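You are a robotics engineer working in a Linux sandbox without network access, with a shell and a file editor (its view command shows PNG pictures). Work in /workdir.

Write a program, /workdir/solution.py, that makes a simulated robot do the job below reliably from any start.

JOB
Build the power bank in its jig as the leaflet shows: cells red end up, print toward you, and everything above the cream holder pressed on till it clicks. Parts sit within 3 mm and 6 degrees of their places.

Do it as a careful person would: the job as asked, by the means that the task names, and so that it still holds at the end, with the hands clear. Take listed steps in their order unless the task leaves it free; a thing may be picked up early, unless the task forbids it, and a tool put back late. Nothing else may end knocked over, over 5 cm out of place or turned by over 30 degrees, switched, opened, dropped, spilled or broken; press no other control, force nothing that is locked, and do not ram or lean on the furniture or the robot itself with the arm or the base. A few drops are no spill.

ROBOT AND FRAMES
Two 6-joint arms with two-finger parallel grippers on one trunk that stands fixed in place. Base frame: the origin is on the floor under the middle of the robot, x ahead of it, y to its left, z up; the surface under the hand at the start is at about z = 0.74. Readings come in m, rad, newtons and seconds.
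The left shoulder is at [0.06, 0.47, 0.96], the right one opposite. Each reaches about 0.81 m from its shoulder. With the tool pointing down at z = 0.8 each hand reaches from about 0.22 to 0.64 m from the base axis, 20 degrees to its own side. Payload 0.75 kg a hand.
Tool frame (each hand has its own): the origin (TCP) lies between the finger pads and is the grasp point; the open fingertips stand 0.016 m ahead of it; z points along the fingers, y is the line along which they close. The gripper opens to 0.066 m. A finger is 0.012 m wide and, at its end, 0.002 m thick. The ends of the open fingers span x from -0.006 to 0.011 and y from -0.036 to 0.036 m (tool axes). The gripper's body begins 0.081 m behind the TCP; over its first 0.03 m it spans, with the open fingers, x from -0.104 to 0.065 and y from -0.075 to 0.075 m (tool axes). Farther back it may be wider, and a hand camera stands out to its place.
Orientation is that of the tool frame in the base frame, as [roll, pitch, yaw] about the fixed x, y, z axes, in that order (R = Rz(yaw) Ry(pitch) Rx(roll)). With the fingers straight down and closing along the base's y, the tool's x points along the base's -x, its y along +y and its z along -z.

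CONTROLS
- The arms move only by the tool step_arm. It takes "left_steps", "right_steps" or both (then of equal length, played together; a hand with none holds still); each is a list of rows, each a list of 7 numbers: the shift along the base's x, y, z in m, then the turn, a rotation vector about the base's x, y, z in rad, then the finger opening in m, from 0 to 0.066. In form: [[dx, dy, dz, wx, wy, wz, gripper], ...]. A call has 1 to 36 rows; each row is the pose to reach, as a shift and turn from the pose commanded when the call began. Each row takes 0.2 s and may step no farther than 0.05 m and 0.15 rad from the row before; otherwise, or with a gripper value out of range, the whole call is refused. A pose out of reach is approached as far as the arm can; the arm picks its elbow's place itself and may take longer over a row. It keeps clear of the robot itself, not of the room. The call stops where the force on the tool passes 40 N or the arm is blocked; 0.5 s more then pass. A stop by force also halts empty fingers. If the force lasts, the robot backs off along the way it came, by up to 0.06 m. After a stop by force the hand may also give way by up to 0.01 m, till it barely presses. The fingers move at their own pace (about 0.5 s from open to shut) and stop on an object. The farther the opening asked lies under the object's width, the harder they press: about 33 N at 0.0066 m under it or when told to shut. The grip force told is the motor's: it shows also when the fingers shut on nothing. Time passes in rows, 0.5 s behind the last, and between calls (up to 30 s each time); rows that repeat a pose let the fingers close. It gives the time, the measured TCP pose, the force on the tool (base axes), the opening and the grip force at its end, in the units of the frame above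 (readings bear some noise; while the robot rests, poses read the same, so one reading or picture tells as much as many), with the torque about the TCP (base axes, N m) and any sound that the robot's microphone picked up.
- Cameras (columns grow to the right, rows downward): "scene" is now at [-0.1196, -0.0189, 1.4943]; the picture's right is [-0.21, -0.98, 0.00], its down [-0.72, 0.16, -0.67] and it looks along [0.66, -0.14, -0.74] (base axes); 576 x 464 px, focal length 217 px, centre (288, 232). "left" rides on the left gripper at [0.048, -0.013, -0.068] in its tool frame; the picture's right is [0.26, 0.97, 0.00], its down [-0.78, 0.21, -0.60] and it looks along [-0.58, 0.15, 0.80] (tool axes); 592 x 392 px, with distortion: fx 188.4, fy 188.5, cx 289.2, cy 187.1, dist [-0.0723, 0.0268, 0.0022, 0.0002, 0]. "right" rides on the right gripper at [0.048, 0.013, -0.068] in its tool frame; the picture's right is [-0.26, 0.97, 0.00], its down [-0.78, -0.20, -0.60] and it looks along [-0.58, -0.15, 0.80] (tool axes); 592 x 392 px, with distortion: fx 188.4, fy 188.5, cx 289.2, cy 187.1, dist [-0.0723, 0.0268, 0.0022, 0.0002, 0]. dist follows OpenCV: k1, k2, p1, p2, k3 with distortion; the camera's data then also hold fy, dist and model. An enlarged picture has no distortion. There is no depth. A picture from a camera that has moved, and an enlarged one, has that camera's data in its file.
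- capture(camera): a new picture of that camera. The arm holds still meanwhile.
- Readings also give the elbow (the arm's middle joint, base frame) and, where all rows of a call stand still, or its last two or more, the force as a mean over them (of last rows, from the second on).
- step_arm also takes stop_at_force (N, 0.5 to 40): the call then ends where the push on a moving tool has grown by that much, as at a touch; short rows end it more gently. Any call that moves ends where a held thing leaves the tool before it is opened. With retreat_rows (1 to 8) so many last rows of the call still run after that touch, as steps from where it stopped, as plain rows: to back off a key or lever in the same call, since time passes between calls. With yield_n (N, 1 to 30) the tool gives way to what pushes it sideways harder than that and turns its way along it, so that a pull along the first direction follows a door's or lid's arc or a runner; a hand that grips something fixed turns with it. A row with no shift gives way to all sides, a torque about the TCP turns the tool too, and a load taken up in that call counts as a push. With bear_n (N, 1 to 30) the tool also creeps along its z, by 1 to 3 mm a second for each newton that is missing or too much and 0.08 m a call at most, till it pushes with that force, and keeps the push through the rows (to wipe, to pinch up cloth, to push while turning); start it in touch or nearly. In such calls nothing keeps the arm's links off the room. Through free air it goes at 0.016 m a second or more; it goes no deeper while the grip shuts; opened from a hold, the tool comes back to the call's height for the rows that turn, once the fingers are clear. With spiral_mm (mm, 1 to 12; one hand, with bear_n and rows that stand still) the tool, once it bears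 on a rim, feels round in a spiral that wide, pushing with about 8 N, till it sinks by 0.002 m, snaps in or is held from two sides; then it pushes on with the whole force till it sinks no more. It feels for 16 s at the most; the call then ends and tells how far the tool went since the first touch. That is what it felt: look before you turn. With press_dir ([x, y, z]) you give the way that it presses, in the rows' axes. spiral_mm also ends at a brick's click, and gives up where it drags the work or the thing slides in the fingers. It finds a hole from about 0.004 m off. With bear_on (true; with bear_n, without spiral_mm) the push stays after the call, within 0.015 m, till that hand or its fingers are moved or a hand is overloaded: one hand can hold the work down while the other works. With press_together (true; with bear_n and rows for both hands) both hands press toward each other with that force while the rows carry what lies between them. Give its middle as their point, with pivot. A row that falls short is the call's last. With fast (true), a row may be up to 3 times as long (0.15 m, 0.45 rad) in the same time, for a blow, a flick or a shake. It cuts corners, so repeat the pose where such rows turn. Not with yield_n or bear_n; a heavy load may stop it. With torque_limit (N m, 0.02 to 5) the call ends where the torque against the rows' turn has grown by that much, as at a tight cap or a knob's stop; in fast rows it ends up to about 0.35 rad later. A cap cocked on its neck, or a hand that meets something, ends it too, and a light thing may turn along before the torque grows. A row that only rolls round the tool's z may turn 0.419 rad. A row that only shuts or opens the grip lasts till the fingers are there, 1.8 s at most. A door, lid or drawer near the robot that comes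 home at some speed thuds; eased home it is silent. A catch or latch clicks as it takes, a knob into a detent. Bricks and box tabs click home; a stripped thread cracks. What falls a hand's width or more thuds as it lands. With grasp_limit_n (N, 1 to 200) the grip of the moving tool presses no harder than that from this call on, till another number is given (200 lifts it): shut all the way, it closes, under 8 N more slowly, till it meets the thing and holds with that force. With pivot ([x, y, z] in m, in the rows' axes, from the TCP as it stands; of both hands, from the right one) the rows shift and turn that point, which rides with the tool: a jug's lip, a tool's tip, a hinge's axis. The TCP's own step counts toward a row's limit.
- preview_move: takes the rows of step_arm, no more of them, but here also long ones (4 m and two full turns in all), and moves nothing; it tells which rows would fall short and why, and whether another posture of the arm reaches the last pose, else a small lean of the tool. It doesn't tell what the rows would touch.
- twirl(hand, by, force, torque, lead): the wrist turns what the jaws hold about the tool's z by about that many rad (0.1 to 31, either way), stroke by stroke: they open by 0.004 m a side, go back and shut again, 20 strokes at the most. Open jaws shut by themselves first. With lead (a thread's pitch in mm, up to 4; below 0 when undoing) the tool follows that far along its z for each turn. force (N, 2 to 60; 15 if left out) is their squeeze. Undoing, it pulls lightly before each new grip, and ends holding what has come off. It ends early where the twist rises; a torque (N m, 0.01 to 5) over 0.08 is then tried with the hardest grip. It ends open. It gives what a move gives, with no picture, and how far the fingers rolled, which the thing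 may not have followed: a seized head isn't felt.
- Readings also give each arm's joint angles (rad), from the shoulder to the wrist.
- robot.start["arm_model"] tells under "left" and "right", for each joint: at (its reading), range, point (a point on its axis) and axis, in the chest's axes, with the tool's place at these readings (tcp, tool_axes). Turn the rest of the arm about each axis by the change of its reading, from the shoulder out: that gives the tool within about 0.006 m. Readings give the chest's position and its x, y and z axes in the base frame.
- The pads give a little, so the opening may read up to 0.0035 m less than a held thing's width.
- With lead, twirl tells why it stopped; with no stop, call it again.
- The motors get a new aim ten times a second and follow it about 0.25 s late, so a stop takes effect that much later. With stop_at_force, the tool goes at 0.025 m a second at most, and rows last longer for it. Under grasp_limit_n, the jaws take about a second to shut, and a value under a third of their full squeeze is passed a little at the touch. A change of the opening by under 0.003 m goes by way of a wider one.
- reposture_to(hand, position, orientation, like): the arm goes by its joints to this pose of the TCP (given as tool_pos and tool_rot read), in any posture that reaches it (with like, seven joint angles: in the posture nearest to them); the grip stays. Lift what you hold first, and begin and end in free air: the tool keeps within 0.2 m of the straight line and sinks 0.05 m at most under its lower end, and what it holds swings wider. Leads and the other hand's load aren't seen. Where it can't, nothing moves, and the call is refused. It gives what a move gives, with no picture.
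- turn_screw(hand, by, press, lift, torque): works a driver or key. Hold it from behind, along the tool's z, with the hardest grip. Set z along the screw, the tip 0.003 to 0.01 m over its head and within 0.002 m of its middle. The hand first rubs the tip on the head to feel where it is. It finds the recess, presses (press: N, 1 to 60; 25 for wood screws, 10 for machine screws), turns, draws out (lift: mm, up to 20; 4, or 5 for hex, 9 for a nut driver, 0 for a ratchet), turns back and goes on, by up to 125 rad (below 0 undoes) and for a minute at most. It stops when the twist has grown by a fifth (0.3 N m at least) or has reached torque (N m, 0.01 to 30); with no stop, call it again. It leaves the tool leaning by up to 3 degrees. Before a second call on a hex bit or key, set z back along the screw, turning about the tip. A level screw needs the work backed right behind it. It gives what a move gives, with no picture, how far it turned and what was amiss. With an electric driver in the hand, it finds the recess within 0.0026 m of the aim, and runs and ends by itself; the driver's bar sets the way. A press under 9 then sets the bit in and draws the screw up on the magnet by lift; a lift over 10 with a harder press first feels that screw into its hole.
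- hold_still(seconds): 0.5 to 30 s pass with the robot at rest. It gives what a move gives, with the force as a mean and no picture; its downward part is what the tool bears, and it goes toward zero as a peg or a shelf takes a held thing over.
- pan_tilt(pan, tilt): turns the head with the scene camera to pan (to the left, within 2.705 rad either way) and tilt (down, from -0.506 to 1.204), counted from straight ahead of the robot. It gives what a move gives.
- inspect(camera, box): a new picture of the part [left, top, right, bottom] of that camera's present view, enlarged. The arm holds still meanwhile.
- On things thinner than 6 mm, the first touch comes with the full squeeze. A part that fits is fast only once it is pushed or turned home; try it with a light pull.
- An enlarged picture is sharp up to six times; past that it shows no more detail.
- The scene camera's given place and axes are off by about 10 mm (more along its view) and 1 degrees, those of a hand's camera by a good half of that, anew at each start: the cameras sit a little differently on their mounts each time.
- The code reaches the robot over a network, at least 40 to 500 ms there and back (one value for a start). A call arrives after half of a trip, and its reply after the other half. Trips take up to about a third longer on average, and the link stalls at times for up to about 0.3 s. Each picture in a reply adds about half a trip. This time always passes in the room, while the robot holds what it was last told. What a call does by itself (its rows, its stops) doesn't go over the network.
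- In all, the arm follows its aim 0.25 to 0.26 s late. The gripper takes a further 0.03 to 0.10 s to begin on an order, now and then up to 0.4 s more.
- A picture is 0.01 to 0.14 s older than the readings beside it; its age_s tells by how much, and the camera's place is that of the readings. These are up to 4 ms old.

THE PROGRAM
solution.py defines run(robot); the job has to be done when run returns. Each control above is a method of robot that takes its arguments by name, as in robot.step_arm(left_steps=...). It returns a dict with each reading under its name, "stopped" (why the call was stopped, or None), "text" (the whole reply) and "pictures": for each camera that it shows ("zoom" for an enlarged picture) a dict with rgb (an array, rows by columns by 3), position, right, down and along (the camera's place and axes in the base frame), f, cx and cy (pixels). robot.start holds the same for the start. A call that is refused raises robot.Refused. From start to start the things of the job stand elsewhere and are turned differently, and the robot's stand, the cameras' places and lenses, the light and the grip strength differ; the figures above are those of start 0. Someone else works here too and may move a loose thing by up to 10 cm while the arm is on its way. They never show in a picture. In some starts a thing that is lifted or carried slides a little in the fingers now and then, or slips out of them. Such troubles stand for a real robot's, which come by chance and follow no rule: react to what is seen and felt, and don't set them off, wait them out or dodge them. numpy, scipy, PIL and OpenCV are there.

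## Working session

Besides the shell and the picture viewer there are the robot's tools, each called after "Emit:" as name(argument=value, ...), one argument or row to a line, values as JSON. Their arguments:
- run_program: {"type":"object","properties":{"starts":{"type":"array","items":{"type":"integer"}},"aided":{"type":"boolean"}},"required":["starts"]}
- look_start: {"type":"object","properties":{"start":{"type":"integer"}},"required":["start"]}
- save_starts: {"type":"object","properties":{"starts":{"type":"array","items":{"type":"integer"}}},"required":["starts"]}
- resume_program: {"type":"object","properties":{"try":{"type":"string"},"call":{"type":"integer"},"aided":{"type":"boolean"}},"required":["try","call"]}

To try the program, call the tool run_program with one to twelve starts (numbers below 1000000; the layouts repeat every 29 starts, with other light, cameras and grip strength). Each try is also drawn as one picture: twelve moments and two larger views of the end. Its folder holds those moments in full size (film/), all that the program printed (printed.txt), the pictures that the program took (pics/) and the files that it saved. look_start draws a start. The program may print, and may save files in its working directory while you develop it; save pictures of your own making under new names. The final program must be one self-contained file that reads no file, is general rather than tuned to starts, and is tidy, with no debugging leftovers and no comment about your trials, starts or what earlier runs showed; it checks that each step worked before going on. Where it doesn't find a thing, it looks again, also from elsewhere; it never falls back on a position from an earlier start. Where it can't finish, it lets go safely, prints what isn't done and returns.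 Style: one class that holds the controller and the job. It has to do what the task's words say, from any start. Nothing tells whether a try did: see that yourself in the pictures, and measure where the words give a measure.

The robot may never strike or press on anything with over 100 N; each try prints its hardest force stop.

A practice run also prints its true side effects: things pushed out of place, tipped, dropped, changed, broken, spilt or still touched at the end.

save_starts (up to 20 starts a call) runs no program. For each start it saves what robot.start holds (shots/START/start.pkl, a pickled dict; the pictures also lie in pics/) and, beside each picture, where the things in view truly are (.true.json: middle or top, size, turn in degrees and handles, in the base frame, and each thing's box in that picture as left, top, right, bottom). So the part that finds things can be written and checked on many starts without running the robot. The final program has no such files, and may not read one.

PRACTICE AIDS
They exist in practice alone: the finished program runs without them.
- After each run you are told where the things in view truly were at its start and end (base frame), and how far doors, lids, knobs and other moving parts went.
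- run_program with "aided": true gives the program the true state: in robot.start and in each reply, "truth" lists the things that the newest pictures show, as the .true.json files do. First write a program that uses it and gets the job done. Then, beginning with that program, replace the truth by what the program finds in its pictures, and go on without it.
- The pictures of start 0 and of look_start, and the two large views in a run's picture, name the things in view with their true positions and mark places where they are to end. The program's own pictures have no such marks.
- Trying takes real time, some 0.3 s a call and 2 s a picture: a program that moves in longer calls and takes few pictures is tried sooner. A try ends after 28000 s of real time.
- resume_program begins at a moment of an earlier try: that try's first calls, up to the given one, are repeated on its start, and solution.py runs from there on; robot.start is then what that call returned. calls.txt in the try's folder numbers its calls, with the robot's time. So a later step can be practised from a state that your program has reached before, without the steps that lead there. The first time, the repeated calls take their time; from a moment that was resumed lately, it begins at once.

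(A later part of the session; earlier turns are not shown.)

Emit:
run_program(
  starts=[0,1,2,4,5,7,6,8,10,11,12,14],
  aided=true,
)

```text
start 0: the program ran to its end; ended at 1012 s after 702 calls; force stops 0; side effects: none; picture: runs/034_start0/film.png
truly, at the start (base frame, m): teal battery cell middle [0.448, 0.295, 0.78], turned 90.0 degrees; teal battery cell middle [0.448, 0.243, 0.78], turned 130.0 degrees; teal battery cell middle [0.448, 0.191, 0.78], turned 170.0 degrees; teal battery cell middle [0.374, 0.163, 0.772], turned 9.0 degrees; teal battery cell middle [0.546, 0.315, 0.78], turned -15.0 degrees; teal battery cell middle [0.513, 0.243, 0.78], turned -70.0 degrees; teal battery cell middle [0.513, 0.191, 0.78], turned -30.0 degrees; teal battery cell middle [0.513, 0.139, 0.78], turned 10.0 degrees; cream cell holder middle [0.653, 0.305, 0.762], turned 123.0 degrees; red contact rail middle [0.599, 0.088, 0.76], turned -146.0 degrees; red contact rail middle [0.41, 0.046, 0.754], turned 97.0 degrees; green charge board middle [0.5, 0.022, 0.76], turned -90.0 degrees; white charge display middle [0.501, -0.138, 0.756], turned 88.0 degrees; grey case shell middle [0.594, -0.244, 0.792], turned 44.0 degrees; black case lid middle [0.376, -0.318, 0.755], turned 83.0 degrees; orange button cap middle [0.453, -0.2, 0.755], turned -141.0 degrees
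truly, at the end (base frame, m): teal battery cell middle [0.646, -0.052, 0.784], turned -47.0 degrees; teal battery cell middle [0.646, -0.078, 0.784], turned -1.0 degrees; teal battery cell middle [0.602, -0.026, 0.784], turned 2.0 degrees; teal battery cell middle [0.646, -0.026, 0.784], turned 22.0 degrees; teal battery cell middle [0.646, -0.104, 0.784], turned -151.0 degrees; teal battery cell middle [0.602, -0.052, 0.784], turned -162.0 degrees; teal battery cell middle [0.602, -0.078, 0.784], turned 155.0 degrees; teal battery cell middle [0.602, -0.104, 0.784], turned 169.0 degrees; cream cell holder middle [0.624, -0.065, 0.813], turned -90.0 degrees; red contact rail middle [0.602, -0.065, 0.816], turned 90.0 degrees; red contact rail middle [0.646, -0.065, 0.816], turned -91.0 degrees; green charge board middle [0.275, -0.45, 0.752], turned 90.0 degrees; white charge display middle [0.501, -0.138, 0.756], turned 88.0 degrees; grey case shell middle [0.594, -0.244, 0.792], turned 44.0 degrees; black case lid middle [0.376, -0.318, 0.755], turned 83.0 degrees; orange button cap middle [0.453, -0.2, 0.755], turned -141.0 degrees
cell:55 cell:53 cell:53 cell:49 cell:51 cell:48 cell:51 cell:50 holder:47 rail:61 rail:124 []
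calls 690 pics 189 real 1508 s cpu 195

start 1: the program ran to its end; ended at 983 s after 603 calls; force stops 0; side effects: none; picture: runs/034_start1/film.png
truly, at the start (base frame, m): teal battery cell middle [0.415, 0.4, 0.772], turned -140.0 degrees; teal battery cell middle [0.448, 0.243, 0.78], turned 130.0 degrees; teal battery cell middle [0.448, 0.191, 0.78], turned 170.0 degrees; teal battery cell middle [0.417, -0.076, 0.78], turned -45.0 degrees; teal battery cell middle [0.527, 0.346, 0.772], turned 31.0 degrees; teal battery cell middle [0.513, 0.243, 0.78], turned -70.0 degrees; teal battery cell middle [0.513, 0.191, 0.78], turned -30.0 degrees; teal battery cell middle [0.553, 0.113, 0.78], turned 40.0 degrees; cream cell holder middle [0.65, 0.296, 0.763], turned -165.0 degrees; red contact rail middle [0.376, 0.223, 0.75], turned 45.0 degrees; red contact rail middle [0.535, 0.025, 0.754], turned -108.0 degrees; green charge board middle [0.407, -0.142, 0.759], turned 176.0 degrees; white charge display middle [0.692, -0.215, 0.756], turned -153.0 degrees; grey case shell middle [0.524, -0.305, 0.792], turned 53.0 degrees; black case lid middle [0.638, -0.45, 0.759], turned -14.0 degrees; orange button cap middle [0.394, -0.314, 0.747], turned 145.0 degrees
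truly, at the end (base frame, m): teal battery cell middle [0.646, -0.078, 0.784], turned -11.0 degrees; teal battery cell middle [0.646, -0.052, 0.784], turned -1.0 degrees; teal battery cell middle [0.646, -0.103, 0.784], turned 134.0 degrees; teal battery cell middle [0.646, -0.025, 0.784], turned -96.0 degrees; teal battery cell middle [0.602, -0.026, 0.784], turned 54.0 degrees; teal battery cell middle [0.602, -0.051, 0.784], turned -156.0 degrees; teal battery cell middle [0.602, -0.078, 0.784], turned 141.0 degrees; teal battery cell middle [0.601, -0.104, 0.784], turned 63.0 degrees; cream cell holder middle [0.624, -0.064, 0.812], turned -90.0 degrees; red contact rail middle [0.646, -0.064, 0.816], turned -90.0 degrees; red contact rail middle [0.602, -0.065, 0.816], turned -91.0 degrees; green charge board middle [0.407, -0.142, 0.759], turned 176.0 degrees; white charge display middle [0.692, -0.215, 0.756], turned -153.0 degrees; grey case shell middle [0.524, -0.305, 0.792], turned 53.0 degrees; black case lid middle [0.638, -0.45, 0.759], turned -14.0 degrees; orange button cap middle [0.394, -0.314, 0.747], turned 145.0 degrees
cell:44 cell:60 cell:48 cell:40 cell:36 cell:48 cell:47 cell:34 holder:46 rail:59 rail:78 []
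calls 589 pics 161 real 1347 s cpu 139

start 2: the program ran to its end; ended at 1085 s after 658 calls; force stops 0; side effects: none; picture: runs/034_start2/film.png
truly, at the start (base frame, m): teal battery cell middle [0.338, 0.352, 0.772], turned -177.0 degrees; teal battery cell middle [0.448, 0.243, 0.78], turned 130.0 degrees; teal battery cell middle [0.305, 0.192, 0.772], turned -135.0 degrees; teal battery cell middle [0.351, 0.022, 0.772], turned -81.0 degrees; teal battery cell middle [0.534, 0.376, 0.749], turned -180.0 degrees; teal battery cell middle [0.513, 0.243, 0.78], turned -70.0 degrees; teal battery cell middle [0.513, 0.191, 0.78], turned -30.0 degrees; teal battery cell middle [0.545, 0.142, 0.78], turned -145.0 degrees; cream cell holder middle [0.608, 0.27, 0.763], turned -90.0 degrees; red contact rail middle [0.552, 0.225, 0.754], turned -93.0 degrees; red contact rail middle [0.68, 0.13, 0.754], turned 118.0 degrees; green charge board middle [0.388, -0.068, 0.752], turned -97.0 degrees; white charge display middle [0.509, -0.052, 0.756], turned -120.0 degrees; grey case shell middle [0.579, -0.209, 0.792], turned 39.0 degrees; black case lid middle [0.654, -0.368, 0.759], turned 8.0 degrees; white dust plug middle [0.424, -0.273, 0.758], turned 38.0 degrees
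truly, at the end (base frame, m): teal battery cell middle [0.646, -0.078, 0.784], turned 57.0 degrees; teal battery cell middle [0.602, -0.026, 0.785], turned -177.0 degrees; teal battery cell middle [0.646, -0.051, 0.784], turned 174.0 degrees; teal battery cell middle [0.645, -0.026, 0.784], turned -153.0 degrees; teal battery cell middle [0.602, -0.103, 0.784], turned -46.0 degrees; teal battery cell middle [0.646, -0.104, 0.784], turned 153.0 degrees; teal battery cell middle [0.602, -0.051, 0.784], turned -148.0 degrees; teal battery cell middle [0.602, -0.078, 0.784], turned -3.0 degrees; cream cell holder middle [0.624, -0.064, 0.813], turned 90.0 degrees; red contact rail middle [0.646, -0.064, 0.816], turned -91.0 degrees; red contact rail middle [0.602, -0.064, 0.816], turned 90.0 degrees; green charge board middle [0.388, -0.068, 0.752], turned -97.0 degrees; white charge display middle [0.509, -0.052, 0.756], turned -120.0 degrees; grey case shell middle [0.579, -0.21, 0.792], turned 39.0 degrees; black case lid middle [0.654, -0.368, 0.759], turned 8.0 degrees; white dust plug middle [0.424, -0.273, 0.758], turned 38.0 degrees
cell:52 cell:28 cell:52 cell:34 cell:51 cell:48 cell:48 cell:48 holder:140 rail:56 rail:41 []
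calls 646 pics 179 real 1540 s cpu 150

start 4: the program ran to its end; ended at 1414 s after 855 calls; force stops 0; side effects: none; picture: runs/034_start4/film.png
truly, at the start (base frame, m): teal battery cell middle [0.458, 0.326, 0.78], turned -139.0 degrees; teal battery cell middle [0.448, 0.243, 0.78], turned 130.0 degrees; teal battery cell middle [0.448, 0.191, 0.78], turned 170.0 degrees; teal battery cell middle [0.332, 0.131, 0.772], turned 120.0 degrees; teal battery cell middle [0.546, 0.315, 0.78], turned -75.0 degrees; teal battery cell middle [0.701, 0.275, 0.78], turned 11.0 degrees; teal battery cell middle [0.513, 0.191, 0.78], turned -30.0 degrees; teal battery cell middle [0.559, 0.136, 0.78], turned -28.0 degrees; cream cell holder middle [0.608, 0.27, 0.763], turned -90.0 degrees; red contact rail middle [0.511, 0.002, 0.754], turned 75.0 degrees; red contact rail middle [0.549, -0.014, 0.754], turned 90.0 degrees; green charge board middle [0.364, -0.071, 0.752], turned -98.0 degrees; white charge display middle [0.35, -0.263, 0.748], turned -1.0 degrees; grey case shell middle [0.583, -0.23, 0.792], turned -77.0 degrees; black case lid middle [0.495, -0.388, 0.759], turned -46.0 degrees; white dust plug middle [0.524, -0.113, 0.758], turned -32.0 degrees
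truly, at the end (base frame, m): teal battery cell middle [0.644, -0.052, 0.784], turned 94.0 degrees; teal battery cell middle [0.644, -0.077, 0.784], turned -30.0 degrees; teal battery cell middle [0.601, -0.025, 0.784], turned 104.0 degrees; teal battery cell middle [0.644, -0.026, 0.784], turned 71.0 degrees; teal battery cell middle [0.644, -0.103, 0.784], turned 110.0 degrees; teal battery cell middle [0.6, -0.103, 0.784], turned -109.0 degrees; teal battery cell middle [0.601, -0.051, 0.784], turned -148.0 degrees; teal battery cell middle [0.601, -0.077, 0.784], turned -163.0 degrees; cream cell holder middle [0.623, -0.064, 0.812], turned 90.0 degrees; red contact rail middle [0.645, -0.064, 0.816], turned -89.0 degrees; red contact rail middle [0.702, -0.116, 0.754], turned 76.0 degrees; green charge board middle [0.364, -0.071, 0.752], turned -98.0 degrees; white charge display middle [0.35, -0.263, 0.748], turned -1.0 degrees; grey case shell middle [0.583, -0.23, 0.792], turned -77.0 degrees; black case lid middle [0.495, -0.388, 0.759], turned -46.0 degrees; white dust plug middle [0.524, -0.113, 0.758], turned -32.0 degrees
cell:47 cell:58 cell:52 cell:31 cell:62 cell:50 cell:54 cell:49 holder:177 rail:213 []
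calls 841 pics 205 real 1852 s cpu 188

start 5: the program ran to its end; ended at 885 s after 593 calls; force stops 0; side effects: none; picture: runs/034_start5/film.png
truly, at the start (base frame, m): teal battery cell middle [0.474, 0.35, 0.772], turned 130.0 degrees; teal battery cell middle [0.448, 0.243, 0.78], turned 130.0 degrees; teal battery cell middle [0.448, 0.191, 0.78], turned 170.0 degrees; teal battery cell middle [0.362, 0.122, 0.772], turned 93.0 degrees; teal battery cell middle [0.513, 0.295, 0.78], turned -110.0 degrees; teal battery cell middle [0.678, 0.276, 0.78], turned 30.0 degrees; teal battery cell middle [0.549, 0.155, 0.78], turned 148.0 degrees; teal battery cell middle [0.513, 0.139, 0.78], turned 10.0 degrees; cream cell holder middle [0.608, 0.27, 0.763], turned -90.0 degrees; red contact rail middle [0.723, 0.193, 0.754], turned 144.0 degrees; red contact rail middle [0.352, 0.176, 0.75], turned 152.0 degrees; green charge board middle [0.523, -0.039, 0.761], turned -2.0 degrees; white charge display middle [0.362, -0.379, 0.748], turned 66.0 degrees; grey case shell middle [0.556, -0.252, 0.792], turned -1.0 degrees; black case lid middle [0.671, -0.427, 0.759], turned -10.0 degrees; orange button cap middle [0.337, -0.078, 0.747], turned 68.0 degrees
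truly, at the end (base frame, m): teal battery cell middle [0.646, -0.104, 0.784], turned -21.0 degrees; teal battery cell middle [0.646, -0.052, 0.784], turned 22.0 degrees; teal battery cell middle [0.646, -0.078, 0.784], turned 22.0 degrees; teal battery cell middle [0.646, -0.026, 0.784], turned 67.0 degrees; teal battery cell middle [0.601, -0.026, 0.784], turned -150.0 degrees; teal battery cell middle [0.602, -0.104, 0.784], turned -177.0 degrees; teal battery cell middle [0.602, -0.078, 0.784], turned -73.0 degrees; teal battery cell middle [0.602, -0.052, 0.784], turned -22.0 degrees; cream cell holder middle [0.624, -0.064, 0.813], turned 90.0 degrees; red contact rail middle [0.602, -0.065, 0.816], turned 89.0 degrees; red contact rail middle [0.646, -0.065, 0.816], turned 89.0 degrees; green charge board middle [0.523, -0.039, 0.761], turned -2.0 degrees; white charge display middle [0.362, -0.379, 0.748], turned 66.0 degrees; grey case shell middle [0.556, -0.252, 0.792], turned -1.0 degrees; black case lid middle [0.671, -0.427, 0.759], turned -10.0 degrees; orange button cap middle [0.337, -0.078, 0.747], turned 68.0 degrees
cell:49 cell:51 cell:51 cell:30 cell:46 cell:32 cell:49 cell:50 holder:75 rail:58 rail:46 []
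calls 586 pics 170 real 1302 s cpu 147

start 7: the program ran to its end; ended at 1096 s after 774 calls; force stops 0; side effects: none; picture: runs/034_start7/film.png
truly, at the start (base frame, m): teal battery cell middle [0.411, 0.348, 0.772], turned -6.0 degrees; teal battery cell middle [0.448, 0.243, 0.78], turned 130.0 degrees; teal battery cell middle [0.448, 0.191, 0.78], turned 170.0 degrees; teal battery cell middle [0.396, 0.124, 0.772], turned 116.0 degrees; teal battery cell middle [0.513, 0.295, 0.78], turned -110.0 degrees; teal battery cell middle [0.675, 0.261, 0.78], turned 55.0 degrees; teal battery cell middle [0.513, 0.191, 0.78], turned -30.0 degrees; teal battery cell middle [0.513, 0.139, 0.78], turned 10.0 degrees; cream cell holder middle [0.608, 0.27, 0.763], turned -90.0 degrees; red contact rail middle [0.416, 0.043, 0.754], turned 72.0 degrees; red contact rail middle [0.597, 0.36, 0.75], turned -9.0 degrees; green charge board middle [0.498, 0.017, 0.76], turned -90.0 degrees; white charge display middle [0.524, -0.144, 0.756], turned 14.0 degrees; grey case shell middle [0.628, -0.235, 0.792], turned -90.0 degrees; black case lid middle [0.48, -0.345, 0.759], turned 155.0 degrees; orange button cap middle [0.505, -0.104, 0.755], turned 153.0 degrees
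truly, at the end (base frame, m): teal battery cell middle [0.645, -0.051, 0.784], turned -134.0 degrees; teal battery cell middle [0.646, -0.077, 0.784], turned 13.0 degrees; teal battery cell middle [0.601, -0.025, 0.784], turned 10.0 degrees; teal battery cell middle [0.646, -0.025, 0.784], turned 123.0 degrees; teal battery cell middle [0.645, -0.103, 0.784], turned 94.0 degrees; teal battery cell middle [0.602, -0.103, 0.784], turned 156.0 degrees; teal battery cell middle [0.602, -0.051, 0.784], turned -124.0 degrees; teal battery cell middle [0.602, -0.077, 0.784], turned -167.0 degrees; cream cell holder middle [0.624, -0.064, 0.813], turned 89.0 degrees; red contact rail middle [0.602, -0.064, 0.816], turned -91.0 degrees; red contact rail middle [0.646, -0.064, 0.816], turned -92.0 degrees; green charge board middle [0.498, 0.017, 0.76], turned -90.0 degrees; white charge display middle [0.524, -0.144, 0.756], turned 14.0 degrees; grey case shell middle [0.628, -0.235, 0.792], turned -90.0 degrees; black case lid middle [0.48, -0.345, 0.759], turned 155.0 degrees; orange button cap middle [0.505, -0.104, 0.755], turned 153.0 degrees
cell:53 cell:58 cell:49 cell:48 cell:52 cell:49 cell:53 cell:48 holder:186 rail:65 rail:46 []
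calls 755 pics 184 real 1579 s cpu 157

start 6: the program ran to its end; ended at 1258 s after 815 calls; force stops 0; side effects: none; picture: runs/034_start6/film.png
truly, at the start (base frame, m): teal battery cell middle [0.582, 0.378, 0.772], turned 7.0 degrees; teal battery cell middle [0.448, 0.243, 0.78], turned 130.0 degrees; teal battery cell middle [0.448, 0.191, 0.78], turned 170.0 degrees; teal battery cell middle [0.329, 0.13, 0.772], turned -180.0 degrees; teal battery cell middle [0.694, 0.284, 0.78], turned 103.0 degrees; teal battery cell middle [0.513, 0.243, 0.78], turned -70.0 degrees; teal battery cell middle [0.513, 0.191, 0.78], turned -30.0 degrees; teal battery cell middle [0.556, 0.123, 0.78], turned -125.0 degrees; cream cell holder middle [0.608, 0.27, 0.763], turned -90.0 degrees; red contact rail middle [0.509, -0.099, 0.754], turned -68.0 degrees; red contact rail middle [0.616, 0.032, 0.754], turned 9.0 degrees; green charge board middle [0.375, 0.034, 0.752], turned 101.0 degrees; white charge display middle [0.517, -0.23, 0.756], turned -14.0 degrees; grey case shell middle [0.636, -0.186, 0.792], turned -173.0 degrees; black case lid middle [0.49, -0.493, 0.757], turned -62.0 degrees; orange button cap middle [0.302, -0.177, 0.747], turned 102.0 degrees
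truly, at the end (base frame, m): teal battery cell middle [0.582, 0.378, 0.772], turned 7.0 degrees; teal battery cell middle [0.448, 0.243, 0.78], turned 130.0 degrees; teal battery cell middle [0.448, 0.191, 0.78], turned 170.0 degrees; teal battery cell middle [0.329, 0.13, 0.772], turned -180.0 degrees; teal battery cell middle [0.694, 0.284, 0.78], turned 103.0 degrees; teal battery cell middle [0.513, 0.243, 0.78], turned -70.0 degrees; teal battery cell middle [0.513, 0.191, 0.78], turned -30.0 degrees; teal battery cell middle [0.556, 0.123, 0.78], turned -125.0 degrees; cream cell holder middle [0.624, -0.064, 0.813], turned 90.0 degrees; red contact rail middle [0.645, -0.063, 0.806], turned -90.0 degrees; red contact rail middle [0.273, -0.059, 0.75], turned 127.0 degrees; green charge board middle [0.375, 0.034, 0.752], turned 101.0 degrees; white charge display middle [0.517, -0.23, 0.756], turned -14.0 degrees; grey case shell middle [0.636, -0.186, 0.792], turned -173.0 degrees; black case lid middle [0.49, -0.494, 0.757], turned -62.0 degrees; orange button cap middle [0.297, -0.18, 0.747], turned 103.0 degrees
holder:71 rail-FAILED:690 []
calls 808 pics 169 real 1870 s cpu 196

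start 8: the program ran to its end; ended at 1195 s after 699 calls; force stops 0; side effects: none; picture: runs/034_start8/film.png
truly, at the start (base frame, m): teal battery cell middle [0.462, 0.325, 0.78], turned -146.0 degrees; teal battery cell middle [0.375, 0.272, 0.749], turned 90.0 degrees; teal battery cell middle [0.358, 0.191, 0.772], turned 56.0 degrees; teal battery cell middle [0.388, 0.123, 0.772], turned 136.0 degrees; teal battery cell middle [0.672, 0.295, 0.78], turned -104.0 degrees; teal battery cell middle [0.513, 0.243, 0.78], turned -70.0 degrees; teal battery cell middle [0.669, 0.171, 0.78], turned 128.0 degrees; teal battery cell middle [0.513, 0.139, 0.78], turned 10.0 degrees; cream cell holder middle [0.608, 0.27, 0.763], turned -90.0 degrees; red contact rail middle [0.37, 0.03, 0.75], turned 102.0 degrees; red contact rail middle [0.513, 0.051, 0.754], turned -72.0 degrees; green charge board middle [0.387, -0.092, 0.751], turned -70.0 degrees; white charge display middle [0.603, -0.284, 0.756], turned 105.0 degrees; grey case shell middle [0.371, -0.269, 0.788], turned -84.0 degrees; black case lid middle [0.547, -0.496, 0.756], turned 132.0 degrees; white dust plug middle [0.303, -0.404, 0.75], turned 76.0 degrees
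truly, at the end (base frame, m): teal battery cell middle [0.462, 0.325, 0.78], turned -146.0 degrees; teal battery cell middle [0.375, 0.272, 0.749], turned 90.0 degrees; teal battery cell middle [0.358, 0.191, 0.772], turned 56.0 degrees; teal battery cell middle [0.388, 0.123, 0.772], turned 136.0 degrees; teal battery cell middle [0.672, 0.295, 0.78], turned -104.0 degrees; teal battery cell middle [0.513, 0.243, 0.78], turned -70.0 degrees; teal battery cell middle [0.669, 0.171, 0.78], turned 128.0 degrees; teal battery cell middle [0.513, 0.139, 0.78], turned 10.0 degrees; cream cell holder middle [0.222, -0.047, 0.748], turned 30.0 degrees; red contact rail middle [0.686, -0.067, 0.754], turned 102.0 degrees; red contact rail middle [0.643, -0.063, 0.78], turned -89.0 degrees; green charge board middle [0.387, -0.092, 0.751], turned -70.0 degrees; white charge display middle [0.603, -0.284, 0.756], turned 105.0 degrees; grey case shell middle [0.37, -0.269, 0.788], turned -84.0 degrees; black case lid middle [0.547, -0.496, 0.756], turned 132.0 degrees; orange button cap middle [0.68, -0.235, 0.755], turned 31.0 degrees
holder-FAILED:487 rail-FAILED:165 []
calls 699 pics 297 real 1565 s cpu 213

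start 10: the program ran to its end; ended at 1370 s after 914 calls; force stops 0; side effects: none; picture: runs/034_start10/film.png
truly, at the start (base frame, m): teal battery cell middle [0.448, 0.295, 0.78], turned 90.0 degrees; teal battery cell middle [0.448, 0.243, 0.78], turned 130.0 degrees; teal battery cell middle [0.448, 0.191, 0.78], turned 170.0 degrees; teal battery cell middle [0.309, 0.049, 0.772], turned -161.0 degrees; teal battery cell middle [0.533, 0.331, 0.78], turned 21.0 degrees; teal battery cell middle [0.721, 0.238, 0.78], turned -120.0 degrees; teal battery cell middle [0.7, 0.174, 0.78], turned 16.0 degrees; teal battery cell middle [0.694, 0.133, 0.78], turned 29.0 degrees; cream cell holder middle [0.608, 0.27, 0.763], turned -90.0 degrees; red contact rail middle [0.489, -0.122, 0.754], turned -107.0 degrees; red contact rail middle [0.411, -0.019, 0.754], turned 133.0 degrees; green charge board middle [0.524, -0.211, 0.76], turned -19.0 degrees; white charge display middle [0.355, -0.395, 0.748], turned -112.0 degrees; grey case shell middle [0.364, -0.238, 0.789], turned -67.0 degrees; black case lid middle [0.668, -0.345, 0.759], turned 89.0 degrees; orange button cap middle [0.507, -0.43, 0.755], turned 65.0 degrees
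truly, at the end (base frame, m): teal battery cell middle [0.448, 0.295, 0.78], turned 90.0 degrees; teal battery cell middle [0.448, 0.243, 0.78], turned 130.0 degrees; teal battery cell middle [0.448, 0.191, 0.78], turned 170.0 degrees; teal battery cell middle [0.309, 0.049, 0.772], turned -161.0 degrees; teal battery cell middle [0.533, 0.331, 0.78], turned 21.0 degrees; teal battery cell middle [0.721, 0.238, 0.78], turned -120.0 degrees; teal battery cell middle [0.7, 0.174, 0.78], turned 16.0 degrees; teal battery cell middle [0.694, 0.133, 0.78], turned 29.0 degrees; cream cell holder middle [0.616, -0.061, 0.816], turned -95.0 degrees; red contact rail middle [0.595, -0.059, 0.819], turned -95.0 degrees; red contact rail middle [0.639, -0.063, 0.819], turned 85.0 degrees; green charge board middle [0.617, -0.061, 0.83], turned -95.0 degrees; white charge display middle [0.614, -0.085, 0.835], turned -95.0 degrees; grey case shell middle [0.617, -0.061, 0.8], turned -95.0 degrees; black case lid middle [0.617, -0.061, 0.849], turned -95.0 degrees; orange button cap middle [0.613, -0.102, 0.845], turned -17.0 degrees
holder:73 rail:56 rail:66 board:90 display:35 shell:52 lid:74 button:52 plug:37 plug:55 plug:269 []
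calls 908 pics 218 real 1977 s cpu 193

start 11: the program ran to its end; ended at 1606 s after 870 calls; force stops 0; side effects: none; picture: runs/034_start11/film.png
truly, at the start (base frame, m): teal battery cell middle [0.448, 0.295, 0.78], turned 90.0 degrees; teal battery cell middle [0.448, 0.243, 0.78], turned 130.0 degrees; teal battery cell middle [0.448, 0.191, 0.78], turned 170.0 degrees; teal battery cell middle [0.335, -0.028, 0.772], turned 149.0 degrees; teal battery cell middle [0.63, 0.394, 0.772], turned -65.0 degrees; teal battery cell middle [0.538, 0.229, 0.78], turned 67.0 degrees; teal battery cell middle [0.513, 0.191, 0.78], turned -30.0 degrees; teal battery cell middle [0.513, 0.139, 0.78], turned 10.0 degrees; cream cell holder middle [0.608, 0.27, 0.763], turned -90.0 degrees; red contact rail middle [0.583, 0.125, 0.76], turned -90.0 degrees; red contact rail middle [0.701, 0.142, 0.754], turned -106.0 degrees; green charge board middle [0.395, -0.001, 0.752], turned 106.0 degrees; white charge display middle [0.39, -0.437, 0.749], turned 169.0 degrees; grey case shell middle [0.53, -0.437, 0.792], turned 89.0 degrees; black case lid middle [0.707, -0.383, 0.759], turned 126.0 degrees; orange button cap middle [0.418, -0.361, 0.755], turned -10.0 degrees
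truly, at the end (base frame, m): teal battery cell middle [0.448, 0.295, 0.78], turned 90.0 degrees; teal battery cell middle [0.448, 0.243, 0.78], turned 130.0 degrees; teal battery cell middle [0.448, 0.191, 0.78], turned 170.0 degrees; teal battery cell middle [0.335, -0.028, 0.772], turned 149.0 degrees; teal battery cell middle [0.63, 0.394, 0.772], turned -65.0 degrees; teal battery cell middle [0.538, 0.229, 0.78], turned 67.0 degrees; teal battery cell middle [0.513, 0.191, 0.78], turned -30.0 degrees; teal battery cell middle [0.513, 0.139, 0.78], turned 10.0 degrees; cream cell holder middle [0.546, -0.063, 0.763], turned -102.0 degrees; red contact rail middle [0.525, -0.059, 0.758], turned -101.0 degrees; red contact rail middle [0.568, -0.069, 0.766], turned -102.0 degrees; green charge board middle [0.395, -0.001, 0.752], turned 105.0 degrees; white charge display middle [0.39, -0.437, 0.749], turned 169.0 degrees; grey case shell middle [0.53, -0.437, 0.792], turned 89.0 degrees; black case lid middle [0.707, -0.383, 0.759], turned 126.0 degrees; orange button cap middle [0.418, -0.361, 0.755], turned -10.0 degrees
holder:75 rail:135 rail-FAILED:611 ['no click was heard from the rail']
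calls 868 pics 291 real 2389 s cpu 650

start 12: the program ran to its end; ended at 1522 s after 1131 calls; force stops 0; side effects: none; picture: runs/034_start12/film.png
truly, at the start (base frame, m): teal battery cell middle [0.391, 0.378, 0.772], turned -102.0 degrees; teal battery cell middle [0.448, 0.243, 0.78], turned 130.0 degrees; teal battery cell middle [0.372, 0.156, 0.749], turned -91.0 degrees; teal battery cell middle [0.347, -0.013, 0.772], turned -26.0 degrees; teal battery cell middle [0.573, 0.4, 0.772], turned 155.0 degrees; teal battery cell middle [0.714, 0.253, 0.78], turned -32.0 degrees; teal battery cell middle [0.513, 0.191, 0.78], turned -30.0 degrees; teal battery cell middle [0.541, 0.132, 0.78], turned -85.0 degrees; cream cell holder middle [0.641, 0.278, 0.763], turned 94.0 degrees; red contact rail middle [0.531, 0.052, 0.754], turned -71.0 degrees; red contact rail middle [0.409, 0.089, 0.754], turned 13.0 degrees; green charge board middle [0.506, -0.147, 0.759], turned 6.0 degrees; white charge display middle [0.702, -0.263, 0.756], turned -13.0 degrees; grey case shell middle [0.356, -0.347, 0.789], turned 141.0 degrees; black case lid middle [0.351, -0.185, 0.755], turned 143.0 degrees; white dust plug middle [0.477, -0.441, 0.758], turned 120.0 degrees
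truly, at the end (base frame, m): teal battery cell middle [0.391, 0.378, 0.772], turned -102.0 degrees; teal battery cell middle [0.448, 0.243, 0.78], turned 130.0 degrees; teal battery cell middle [0.372, 0.156, 0.749], turned -91.0 degrees; teal battery cell middle [0.347, -0.013, 0.772], turned -26.0 degrees; teal battery cell middle [0.573, 0.4, 0.772], turned 155.0 degrees; teal battery cell middle [0.714, 0.253, 0.78], turned -33.0 degrees; teal battery cell middle [0.513, 0.191, 0.78], turned -30.0 degrees; teal battery cell middle [0.541, 0.132, 0.78], turned -85.0 degrees; cream cell holder middle [0.578, -0.104, 0.789], turned 163.0 degrees; red contact rail middle [0.648, -0.059, 0.778], turned -79.0 degrees; red contact rail middle [0.627, -0.081, 0.778], turned 115.0 degrees; green charge board middle [0.506, -0.147, 0.759], turned 6.0 degrees; white charge display middle [0.702, -0.263, 0.756], turned -14.0 degrees; grey case shell middle [0.356, -0.347, 0.789], turned 141.0 degrees; black case lid middle [0.351, -0.185, 0.755], turned 143.0 degrees; white dust plug middle [0.477, -0.441, 0.758], turned 120.0 degrees
holder:71 rail-FAILED:461 rail-FAILED:545 []
calls 1124 pics 433 real 1944 s cpu 257

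start 14: the program ran to its end; ended at 1728 s after 1177 calls; force stops 0; side effects: none; picture: runs/034_start14/film.png
truly, at the start (base frame, m): teal battery cell middle [0.564, 0.394, 0.772], turned -54.0 degrees; teal battery cell middle [0.448, 0.243, 0.78], turned 130.0 degrees; teal battery cell middle [0.448, 0.191, 0.78], turned 170.0 degrees; teal battery cell middle [0.433, 0.071, 0.78], turned 75.0 degrees; teal battery cell middle [0.546, 0.328, 0.78], turned 117.0 degrees; teal battery cell middle [0.698, 0.231, 0.78], turned -92.0 degrees; teal battery cell middle [0.513, 0.191, 0.78], turned -30.0 degrees; teal battery cell middle [0.513, 0.139, 0.78], turned 10.0 degrees; cream cell holder middle [0.608, 0.27, 0.763], turned -90.0 degrees; red contact rail middle [0.529, 0.067, 0.754], turned -14.0 degrees; red contact rail middle [0.361, 0.196, 0.75], turned 120.0 degrees; green charge board middle [0.356, -0.034, 0.752], turned 148.0 degrees; grey case shell middle [0.592, -0.235, 0.792], turned -140.0 degrees; black case lid middle [0.371, -0.286, 0.756], turned -74.0 degrees; white dust plug middle [0.483, -0.488, 0.75], turned -78.0 degrees; white dust plug middle [0.415, -0.423, 0.758], turned -154.0 degrees
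truly, at the end (base frame, m): teal battery cell middle [0.564, 0.394, 0.772], turned -54.0 degrees; teal battery cell middle [0.448, 0.243, 0.78], turned 130.0 degrees; teal battery cell middle [0.448, 0.191, 0.78], turned 170.0 degrees; teal battery cell middle [0.433, 0.071, 0.78], turned 75.0 degrees; teal battery cell middle [0.546, 0.328, 0.78], turned 117.0 degrees; teal battery cell middle [0.698, 0.231, 0.78], turned -92.0 degrees; teal battery cell middle [0.513, 0.191, 0.78], turned -30.0 degrees; teal battery cell middle [0.513, 0.139, 0.78], turned 10.0 degrees; cream cell holder middle [0.681, -0.071, 0.763], turned -90.0 degrees; red contact rail middle [0.644, -0.072, 0.768], turned -90.0 degrees; red contact rail middle [0.664, -0.071, 0.777], turned 90.0 degrees; green charge board middle [0.356, -0.034, 0.752], turned 148.0 degrees; white charge display middle [0.678, -0.335, 0.756], turned 72.0 degrees; grey case shell middle [0.538, -0.264, 0.792], turned -142.0 degrees; black case lid middle [0.371, -0.286, 0.756], turned -74.0 degrees; orange button cap middle [0.703, -0.203, 0.755], turned 79.0 degrees
holder:67 rail-FAILED:565 rail-FAILED:494 []
calls 1173 pics 454 real 2094 s cpu 250
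```

```bash
cd /workdir/runs; for s in 0 1 2 4 5 7 6 8 10 11 12 14; do echo "--- $s"; grep -E "^==|Snag|SOUND|STOPPED|blocker" 034_start$s/log.txt | cut -c1-140 | grep -v "== cell" | head -40; done
```

```text
--- 0
== holder [ 0.  0. 56.] call 456 real 1037
== rail [ 0. 22. 57.] call 503 real 1110
  SOUND 561 heard snap
== rail [  0. -22.  57.] call 564 real 1220
Snag: the fingers missed the rail.
Snag: the rail is not where it was.
  blocker board 59.3 -> 47.9, 1.0
Snag: the rail lay too far off and has been drawn nearer.
  SOUND 685 heard snap
--- 1
== holder [ 0.  0. 56.] call 403 real 1001
== rail [ 0. 22. 57.] call 449 real 1083
  SOUND 505 heard snap
== rail [  0. -22.  57.] call 508 real 1202
  SOUND 583 heard snap
--- 2
== holder [ 0.  0. 56.] call 407 real 1049
Snag: the holder does not enter its seat.
== rail [ 0. 22. 57.] call 547 real 1323
  SOUND 600 heard snap
== rail [  0. -22.  57.] call 603 real 1450
  SOUND 641 heard snap
--- 4
== holder [ 0.  0. 56.] call 449 real 1075
Snag: the holder does not enter its seat.
== rail [ 0. 22. 57.] call 626 real 1411
Snag: the rail is not in its seat.
Snag: the way leads out of reach.
  SOUND 836 heard snap
--- 5
== holder [ 0.  0. 56.] call 404 real 991
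  STOPPED 426 stopped (left hand): the held thing left the tool; the commanded pose is now the measured one
Snag: the holder slipped out of the fingers.
== rail [ 0. 22. 57.] call 479 real 1105
  SOUND 534 heard snap
== rail [  0. -22.  57.] call 537 real 1210
  SOUND 580 heard snap
--- 7
== holder [ 0.  0. 56.] call 456 real 1043
Snag: the holder does not enter its seat.
== rail [ 0. 22. 57.] call 642 real 1358
  SOUND 704 heard snap
== rail [  0. -22.  57.] call 707 real 1498
  SOUND 750 heard snap
--- 6
== holder [ 0.  0. 56.] call 46 real 103
== rail [ 0. 22. 57.] call 117 real 393
Snag: the rail is not in its seat.
Snag: the rail lay too far off and has been drawn nearer.
Snag: the rail does not enter its seat.
  STOPPED 440 stopped (right hand): the held thing left the tool; the commanded pose is now the measured one
Snag: the rail slipped out of the fingers.
Snag: the rail does not enter its seat.
Snag: the rail does not enter its seat.
--- 8
== holder [ 0.  0. 56.] call 46 real 102
Snag: the holder is not where it was.
Snag: no holder is to be seen.
Snag: no holder is to be seen.
Snag: no holder is to be seen.
Snag: no holder is to be seen.
Snag: no holder is to be seen.
== rail [ 0. 22. 57.] call 533 real 1218
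Snag: the rail is not in its seat.
Snag: the rail is not in its seat.
Snag: the rail is not in its seat.
Snag: there is no way to take the rail.
Snag: there is no way to take the rail.
Snag: there is no way to take the rail.
--- 10
== holder [ 0.  0. 56.] call 46 real 108
== rail [ 0. 22. 57.] call 119 real 411
  SOUND 172 heard snap
== rail [  0. -22.  57.] call 175 real 557
  SOUND 238 heard snap
== board [ 0.  0. 66.] call 241 real 682
Snag: the board is not where it was.
  SOUND 328 heard snap
== display [24.  0. 75.] call 331 real 911
  SOUND 363 heard snap
== shell [0. 0. 4.] call 366 real 989
  SOUND 415 heard snap
== lid [ 0.  0. 87.] call 418 real 1082
  SOUND 487 heard snap
== button [42.  0. 82.] call 492 real 1203
  SOUND 541 heard snap
== plug [-37.   0.  84.] call 544 real 1313
  SOUND 578 heard snap
== plug [ 3.  0. 84.] call 581 real 1407
  SOUND 633 heard snap
== plug [-17.   0.  84.] call 636 real 1541
Snag: the fingers missed the plug.
  SOUND 726 heard pop, pop
  SOUND 740 heard snap, snap
  SOUND 771 heard pop
  SOUND 801 heard snap
  SOUND 817 heard pop
  SOUND 820 heard pop
  SOUND 834 heard snap
  SOUND 872 heard snap
  SOUND 902 heard snap
--- 11
== holder [ 0.  0. 56.] call 46 real 98
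== rail [ 0. 22. 57.] call 121 real 415
== rail [  0. -22.  57.] call 256 real 674
Snag: the fingers missed the rail.
Snag: the rail is not in its seat.
Snag: no rail is to be seen.
Snag: no rail is to be seen.
Snag: no rail is to be seen.
Snag: no rail is to be seen.
--- 12
== holder [ 0.  0. 56.] call 46 real 107
== rail [ 0. 22. 57.] call 117 real 395
Snag: the rail is not in its seat.
Snag: the rail is not in its seat.
Snag: the rail is not where it was.
Snag: the fingers missed the rail.
Snag: the rail is not in its seat.
Snag: no rail is to be seen.
== rail [  0. -22.  57.] call 578 real 1178
Snag: no rail is to be seen.
Snag: no rail is to be seen.
Snag: no rail is to be seen.
Snag: no rail is to be seen.
Snag: no rail is to be seen.
Snag: no rail is to be seen.
--- 14
== holder [ 0.  0. 56.] call 46 real 120
== rail [ 0. 22. 57.] call 113 real 386
Snag: the rail is not in its seat.
Snag: the rail is not in its seat.
Snag: no rail is to be seen.
Snag: no rail is to be seen.
Snag: no rail is to be seen.
Snag: no rail is to be seen.
== rail [  0. -22.  57.] call 678 real 1397
Snag: no rail is to be seen.
Snag: no rail is to be seen.
Snag: no rail is to be seen.
Snag: no rail is to be seen.
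Snag: no rail is to be seen.
Snag: no rail is to be seen.
```

```bash
cd /workdir/runs; awk '/== holder/,/== rail/' 034_start7/log.txt | cut -c1-190
```

```text
== holder [ 0.  0. 56.] call 456 real 1043
   examined holder 1.82 [ 1.  -4.4  4.1 -3.6 -4.3 -2.7] tilt 0
  chart [1.4 6.6]
  pick 7.0 left [-0.  -0.  12.5] 0.039799999999999995
   466 far 0.92/414 [ 0.6 -2.   2. ] [ 1. -2. -1.] sd [0.1 0.1 0.3] [5. 4. 1.]
   468 near 0.91/390 [ 0.1 -0.3  0.2] [ 0. -0. -1.] sd [0.1 0.1 0.2] [4. 3. 1.]
   473 at  [ 0.2 -0.5  1. ] [ 3. -4.  2.] 
   opening 39.0 for 39.8
   476 in hand 0.91/338 [ 1.4  1.  -0.4] [-0.  5. -2.] sd [0.1 0.1 0.2] [4. 3. 1.]
  move left rest 6.5
   480 down  [ 0.3  0.3 -0.1] [ 3. -1. -4.] 
  pick 3.4 right [ 0.    -0.707 12.793] 0.039799999999999995
   486 far 0.94/364 [ 3.3  1.3 -1.1] [-4.  3. -7.] sd [0.1 0.1 0.3] [3. 4. 2.]
   488 near 0.93/357 [ 0.2 -0.1 -0. ] [0. 0. 1.] sd [0.1 0.1 0.2] [3. 3. 2.]
   489 at  [ 0.7 -0.6  0.2] [ 0.  1. -3.] 
   opening 39.4 for 39.8
   492 in hand 0.88/312 [ 0.1 -0.6  0.1] [ 5.  1. -1.] sd [0.1 0.1 0.2] [4. 4. 2.]
  move right seat 1.4
   lowest 0.0 [2.5 2.5 2.5 2.9 3.5 4.2 4.8 5.1 5.1]
REFUSED reposture_to it found no way there; nothing moved
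   497 stack right 0.00/0 [0. 0. 0.] [0. 0. 0.] sd [1.2 1.2 1.2] [5. 5. 5.]
   497   thing 0.92/312 [-0.   0.  -0.1] [ 1. -1. -1.] sd [0.7 0.7 0.7] [6. 5. 5.]
   peck 499 [0. 0.] 0.9 [-2.2 -0.5 17.6] [ 2.6  0.3 11.4] [10.  7.  1.] [-10.1, -9.7, 3.6]
   501 stack right 0.75/46 [-1.1 -0.4  0.6] [ 2.  1. -2.] sd [0.3 0.1 1.1] [3. 5. 2.]
   501   thing 0.93/300 [-0.  -0.  -0.1] [ 0.  1. -1.] sd [0.4 0.2 0.6] [5. 5. 3.]
   peck 506 [-0.2  0.2] 1.9 [-2.9  0.4 14.7] [ 1.9  1.1 11.4] [10.  9.  3.] [-9.6, -9.0, 4.1]
   peck 510 [ 0.  -0.5] 0.7 [-1.9 -0.7 18.4] [0.2 0.1 8.1] [2. 0. 3.] [-11.2, -10.2, 2.2]
   sunk [ 2.9 -0.2  9.2] [13. 10. -1.] [-3.0, 0.2, 5.7]
REFUSED reposture_to it found no way there; nothing moved
   518 stack right 0.99/14 [0.  1.8 0. ] [ 1.  0. -0.] sd [1.2 0.2 1.2] [5. 5. 3.]
   518   thing 0.93/305 [ 0.1 -0.1 -0.1] [-1. -1. -2.] sd [0.7 0.3 0.7] [6. 5. 4.]
   519 stack left 0.64/237 [-1.1  1.4 -1.2] [-1.  0. -0.] sd [0.4 0.2 0.4] [3. 4. 2.]
   519   thing 0.84/209 [-1.1  0.7  2.2] [-3. -1. -5.] sd [0.3 0.2 0.3] [4. 4. 3.]
   peck 522 [ 0.  -0.8] 1.0 [-1.2 -0.2 18.5] [ 0.8 -0.3 11.2] [6. 3. 3.] [-6.8, -5.4, 4.1]
   peck 525 [ 0. -1.] 0.8 [-2.3 -0.9 16.8] [ 3.1 -0.  14.1] [15.  8.  6.] [-10.1, -9.9, 5.2]
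   peck 531 [ 0.  -1.2] 1.9 [-3.1 -1.5 15.8] [ 3.9 -0.7 14.2] [13.  5.  5.] [-9.9, -9.4, 5.4]
   533 stack right 0.57/72 [-0.2 -2.1  0.3] [-1.  1.  9.] sd [0.3 0.1 0.9] [3. 5. 2.]
   533   thing 0.92/311 [ 1.4 -0.8 -1.2] [ 0. -4.  4.] sd [0.4 0.2 0.6] [5. 5. 3.]
   534 stack left 0.66/266 [-0.1 -0.5  0.2] [ 4. -0. -1.] sd [0.4 0.2 0.3] [3. 3. 2.]
   534   thing 0.86/203 [-0.1  0.1  0.6] [-4. -1.  2.] sd [0.2 0.2 0.3] [3. 3. 2.]
   peck 539 [-0.2  1.2] 1.4 [-2.6  2.1 17.9] [ 2.4  0.8 12.7] [13.  1. -1.] [-9.1, -10.2, 4.4]
   peck 545 [-0.2  0.5] 1.0 [-2.4  0.2 20.2] [ 2.8  1.  13. ] [10. 10.  2.] [-4.2, -3.9, 3.1]
   peck 551 [ 0.  -1.5] 4.2 [-4.7 -1.1 13.3] [ 3.  -1.1 13.2] [15.  8.  4.] [-10.3, -9.8, 4.8]
   553 stack right 0.61/62 [ 0.5  0.4 -0.3] [-1.  0. -0.] sd [0.3 0.1 0.8] [3. 4. 2.]
   553   thing 0.93/308 [ 0.4  0.1 -0.7] [ 4.  3. -3.] sd [0.3 0.2 0.6] [5. 5. 3.]
   554 stack left 0.64/286 [-0.1 -0.2  0.4] [ 5. -0. -2.] sd [0.4 0.2 0.3] [3. 3. 2.]
   554   thing 0.84/206 [-0.1  0.2  0.5] [-8. -1.  3.] sd [0.2 0.2 0.2] [3. 3. 2.]
   peck 559 [-0.2 -1.8] 0.9 [-1.8 -2.4 18.9] [ 2.2 -1.4 13.3] [11.  7.  3.] [-8.9, -8.3, 4.8]
   peck 565 [-0.2  0.8] 1.2 [-1.6  1.3 20.3] [ 2.7  1.  12.4] [13.  6. -2.] [-8.9, -9.2, 4.5]
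   peck 568 [0.5 2.3] 1.0 [-0.6  2.2 18.1] [ 3.4  2.  12.5] [12.  5.  1.] [-4.1, -3.8, 4.2]
Snag: the holder does not enter its seat.
REFUSED reposture_to it found no way there; nothing moved
   579 down  [-1.2  0.6  0.3] [-4.  4. -2.] 
   examined holder 1.01 [ 0.2 -0.6 -0.2  1.8  2.5  0.4] tilt 0
  chart [1.4 6.6]
  pick 4.3 right [ 0.    -0.707 12.793] 0.039799999999999995
   591 far 0.95/360 [ 1.2 -0.4 -0.6] [-8. -1. -2.] sd [0.1 0.1 0.3] [3. 4. 2.]
   593 near 0.93/354 [-0.3  0.1 -0.1] [1. 1. 1.] sd [0.1 0.1 0.2] [3. 3. 2.]
   595 at  [-0.3 -0.6 -0. ] [0. 1. 1.] 
   opening 39.1 for 39.8
   598 in hand 0.89/308 [ 0.5 -0.4  0.3] [-0.  2. -1.] sd [0.1 0.1 0.2] [4. 4. 2.]
  move right seat 1.3
   lowest 0.0 [2.9 3.1 3.1 3.1 3.7 4.3 4.9 5.5 5.8]
REFUSED reposture_to it found no way there; nothing moved
   603 stack right 0.00/0 [0. 0. 0.] [0. 0. 0.] sd [1.2 1.2 1.2] [5. 5. 5.]
   603   thing 0.93/310 [0.  0.1 0. ] [ 2. -1. -1.] sd [0.7 0.7 0.7] [6. 5. 5.]
   peck 608 [0. 0.] 0.9 [-1.5  0.3 19.8] [ 2.7  0.9 11.6] [10.  9.  0.] [-9.3, -9.4, 4.4]
   610 stack right 0.00/0 [0. 0. 0.] [0. 0. 0.] sd [1.2 1.2 1.2] [5. 5. 5.]
   610   thing 0.93/310 [-0.1  0.   0.1] [ 0.  0. -0.] sd [0.7 0.7 0.7] [6. 5. 5.]
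   peck 615 [ 0.  -0.2] 1.3 [-2.2 -1.1 17.7] [ 2.6  0.4 11.4] [10.  8.  2.] [-9.8, -10.1, 4.6]
   peck 621 [-0.2 -0.2] 1.2 [-1.4 -0.6 19. ] [ 1.9 -0.1 11.3] [11.  7. -1.] [-10.4, -10.5, 3.7]
   627 stack right 0.65/55 [-1.  -0.7  0.1] [4. 1. 7.] sd [0.4 0.2 0.9] [3. 4. 2.]
   627   thing 0.93/299 [-0.  -0.1  0.1] [-1.  1. -1.] sd [0.3 0.2 0.6] [5. 5. 3.]
   628 stack left 0.64/327 [-1.8  0.6 -0.3] [ 4. -1. -3.] sd [0.4 0.3 0.3] [3. 3. 2.]
   628   thing 0.90/226 [0.  0.1 1. ] [-4. -3.  3.] sd [0.2 0.1 0.2] [3. 3. 2.]
   peck 633 [0.2 0.5] 3.1 [-3.7  0.9 14.2] [ 3.1 -0.1 12.4] [12.  3.  3.] [-10.1, -10.5, 4.8]
   peck 638 [ 0. -1.] 0.8 [-1.8 -0.6 18.2] [ 0.4 -0.8  5.5] [ 1.  2. -4.] [-10.6, -10.2, 1.2]
   sunk [ 0.4 -0.8 -0.5] [ 2. -1. -4.] [-6.6, -6.7, 3.3]
   642 stack right 0.67/380 [ 0.2 -0.3 -1.6] [ 2.  1. -6.] sd [0.2 0.2 0.3] [3. 3. 2.]
   642   thing 0.93/272 [ 0.3  0.6 -0.1] [-5. -1.  0.] sd [0.1 0.2 0.4] [5. 4. 3.]
   seated 0.93 [ 0.3  0.6 -0.1 -4.6 -1.2  0.1]
== rail [ 0. 22. 57.] call 642 real 1358
```

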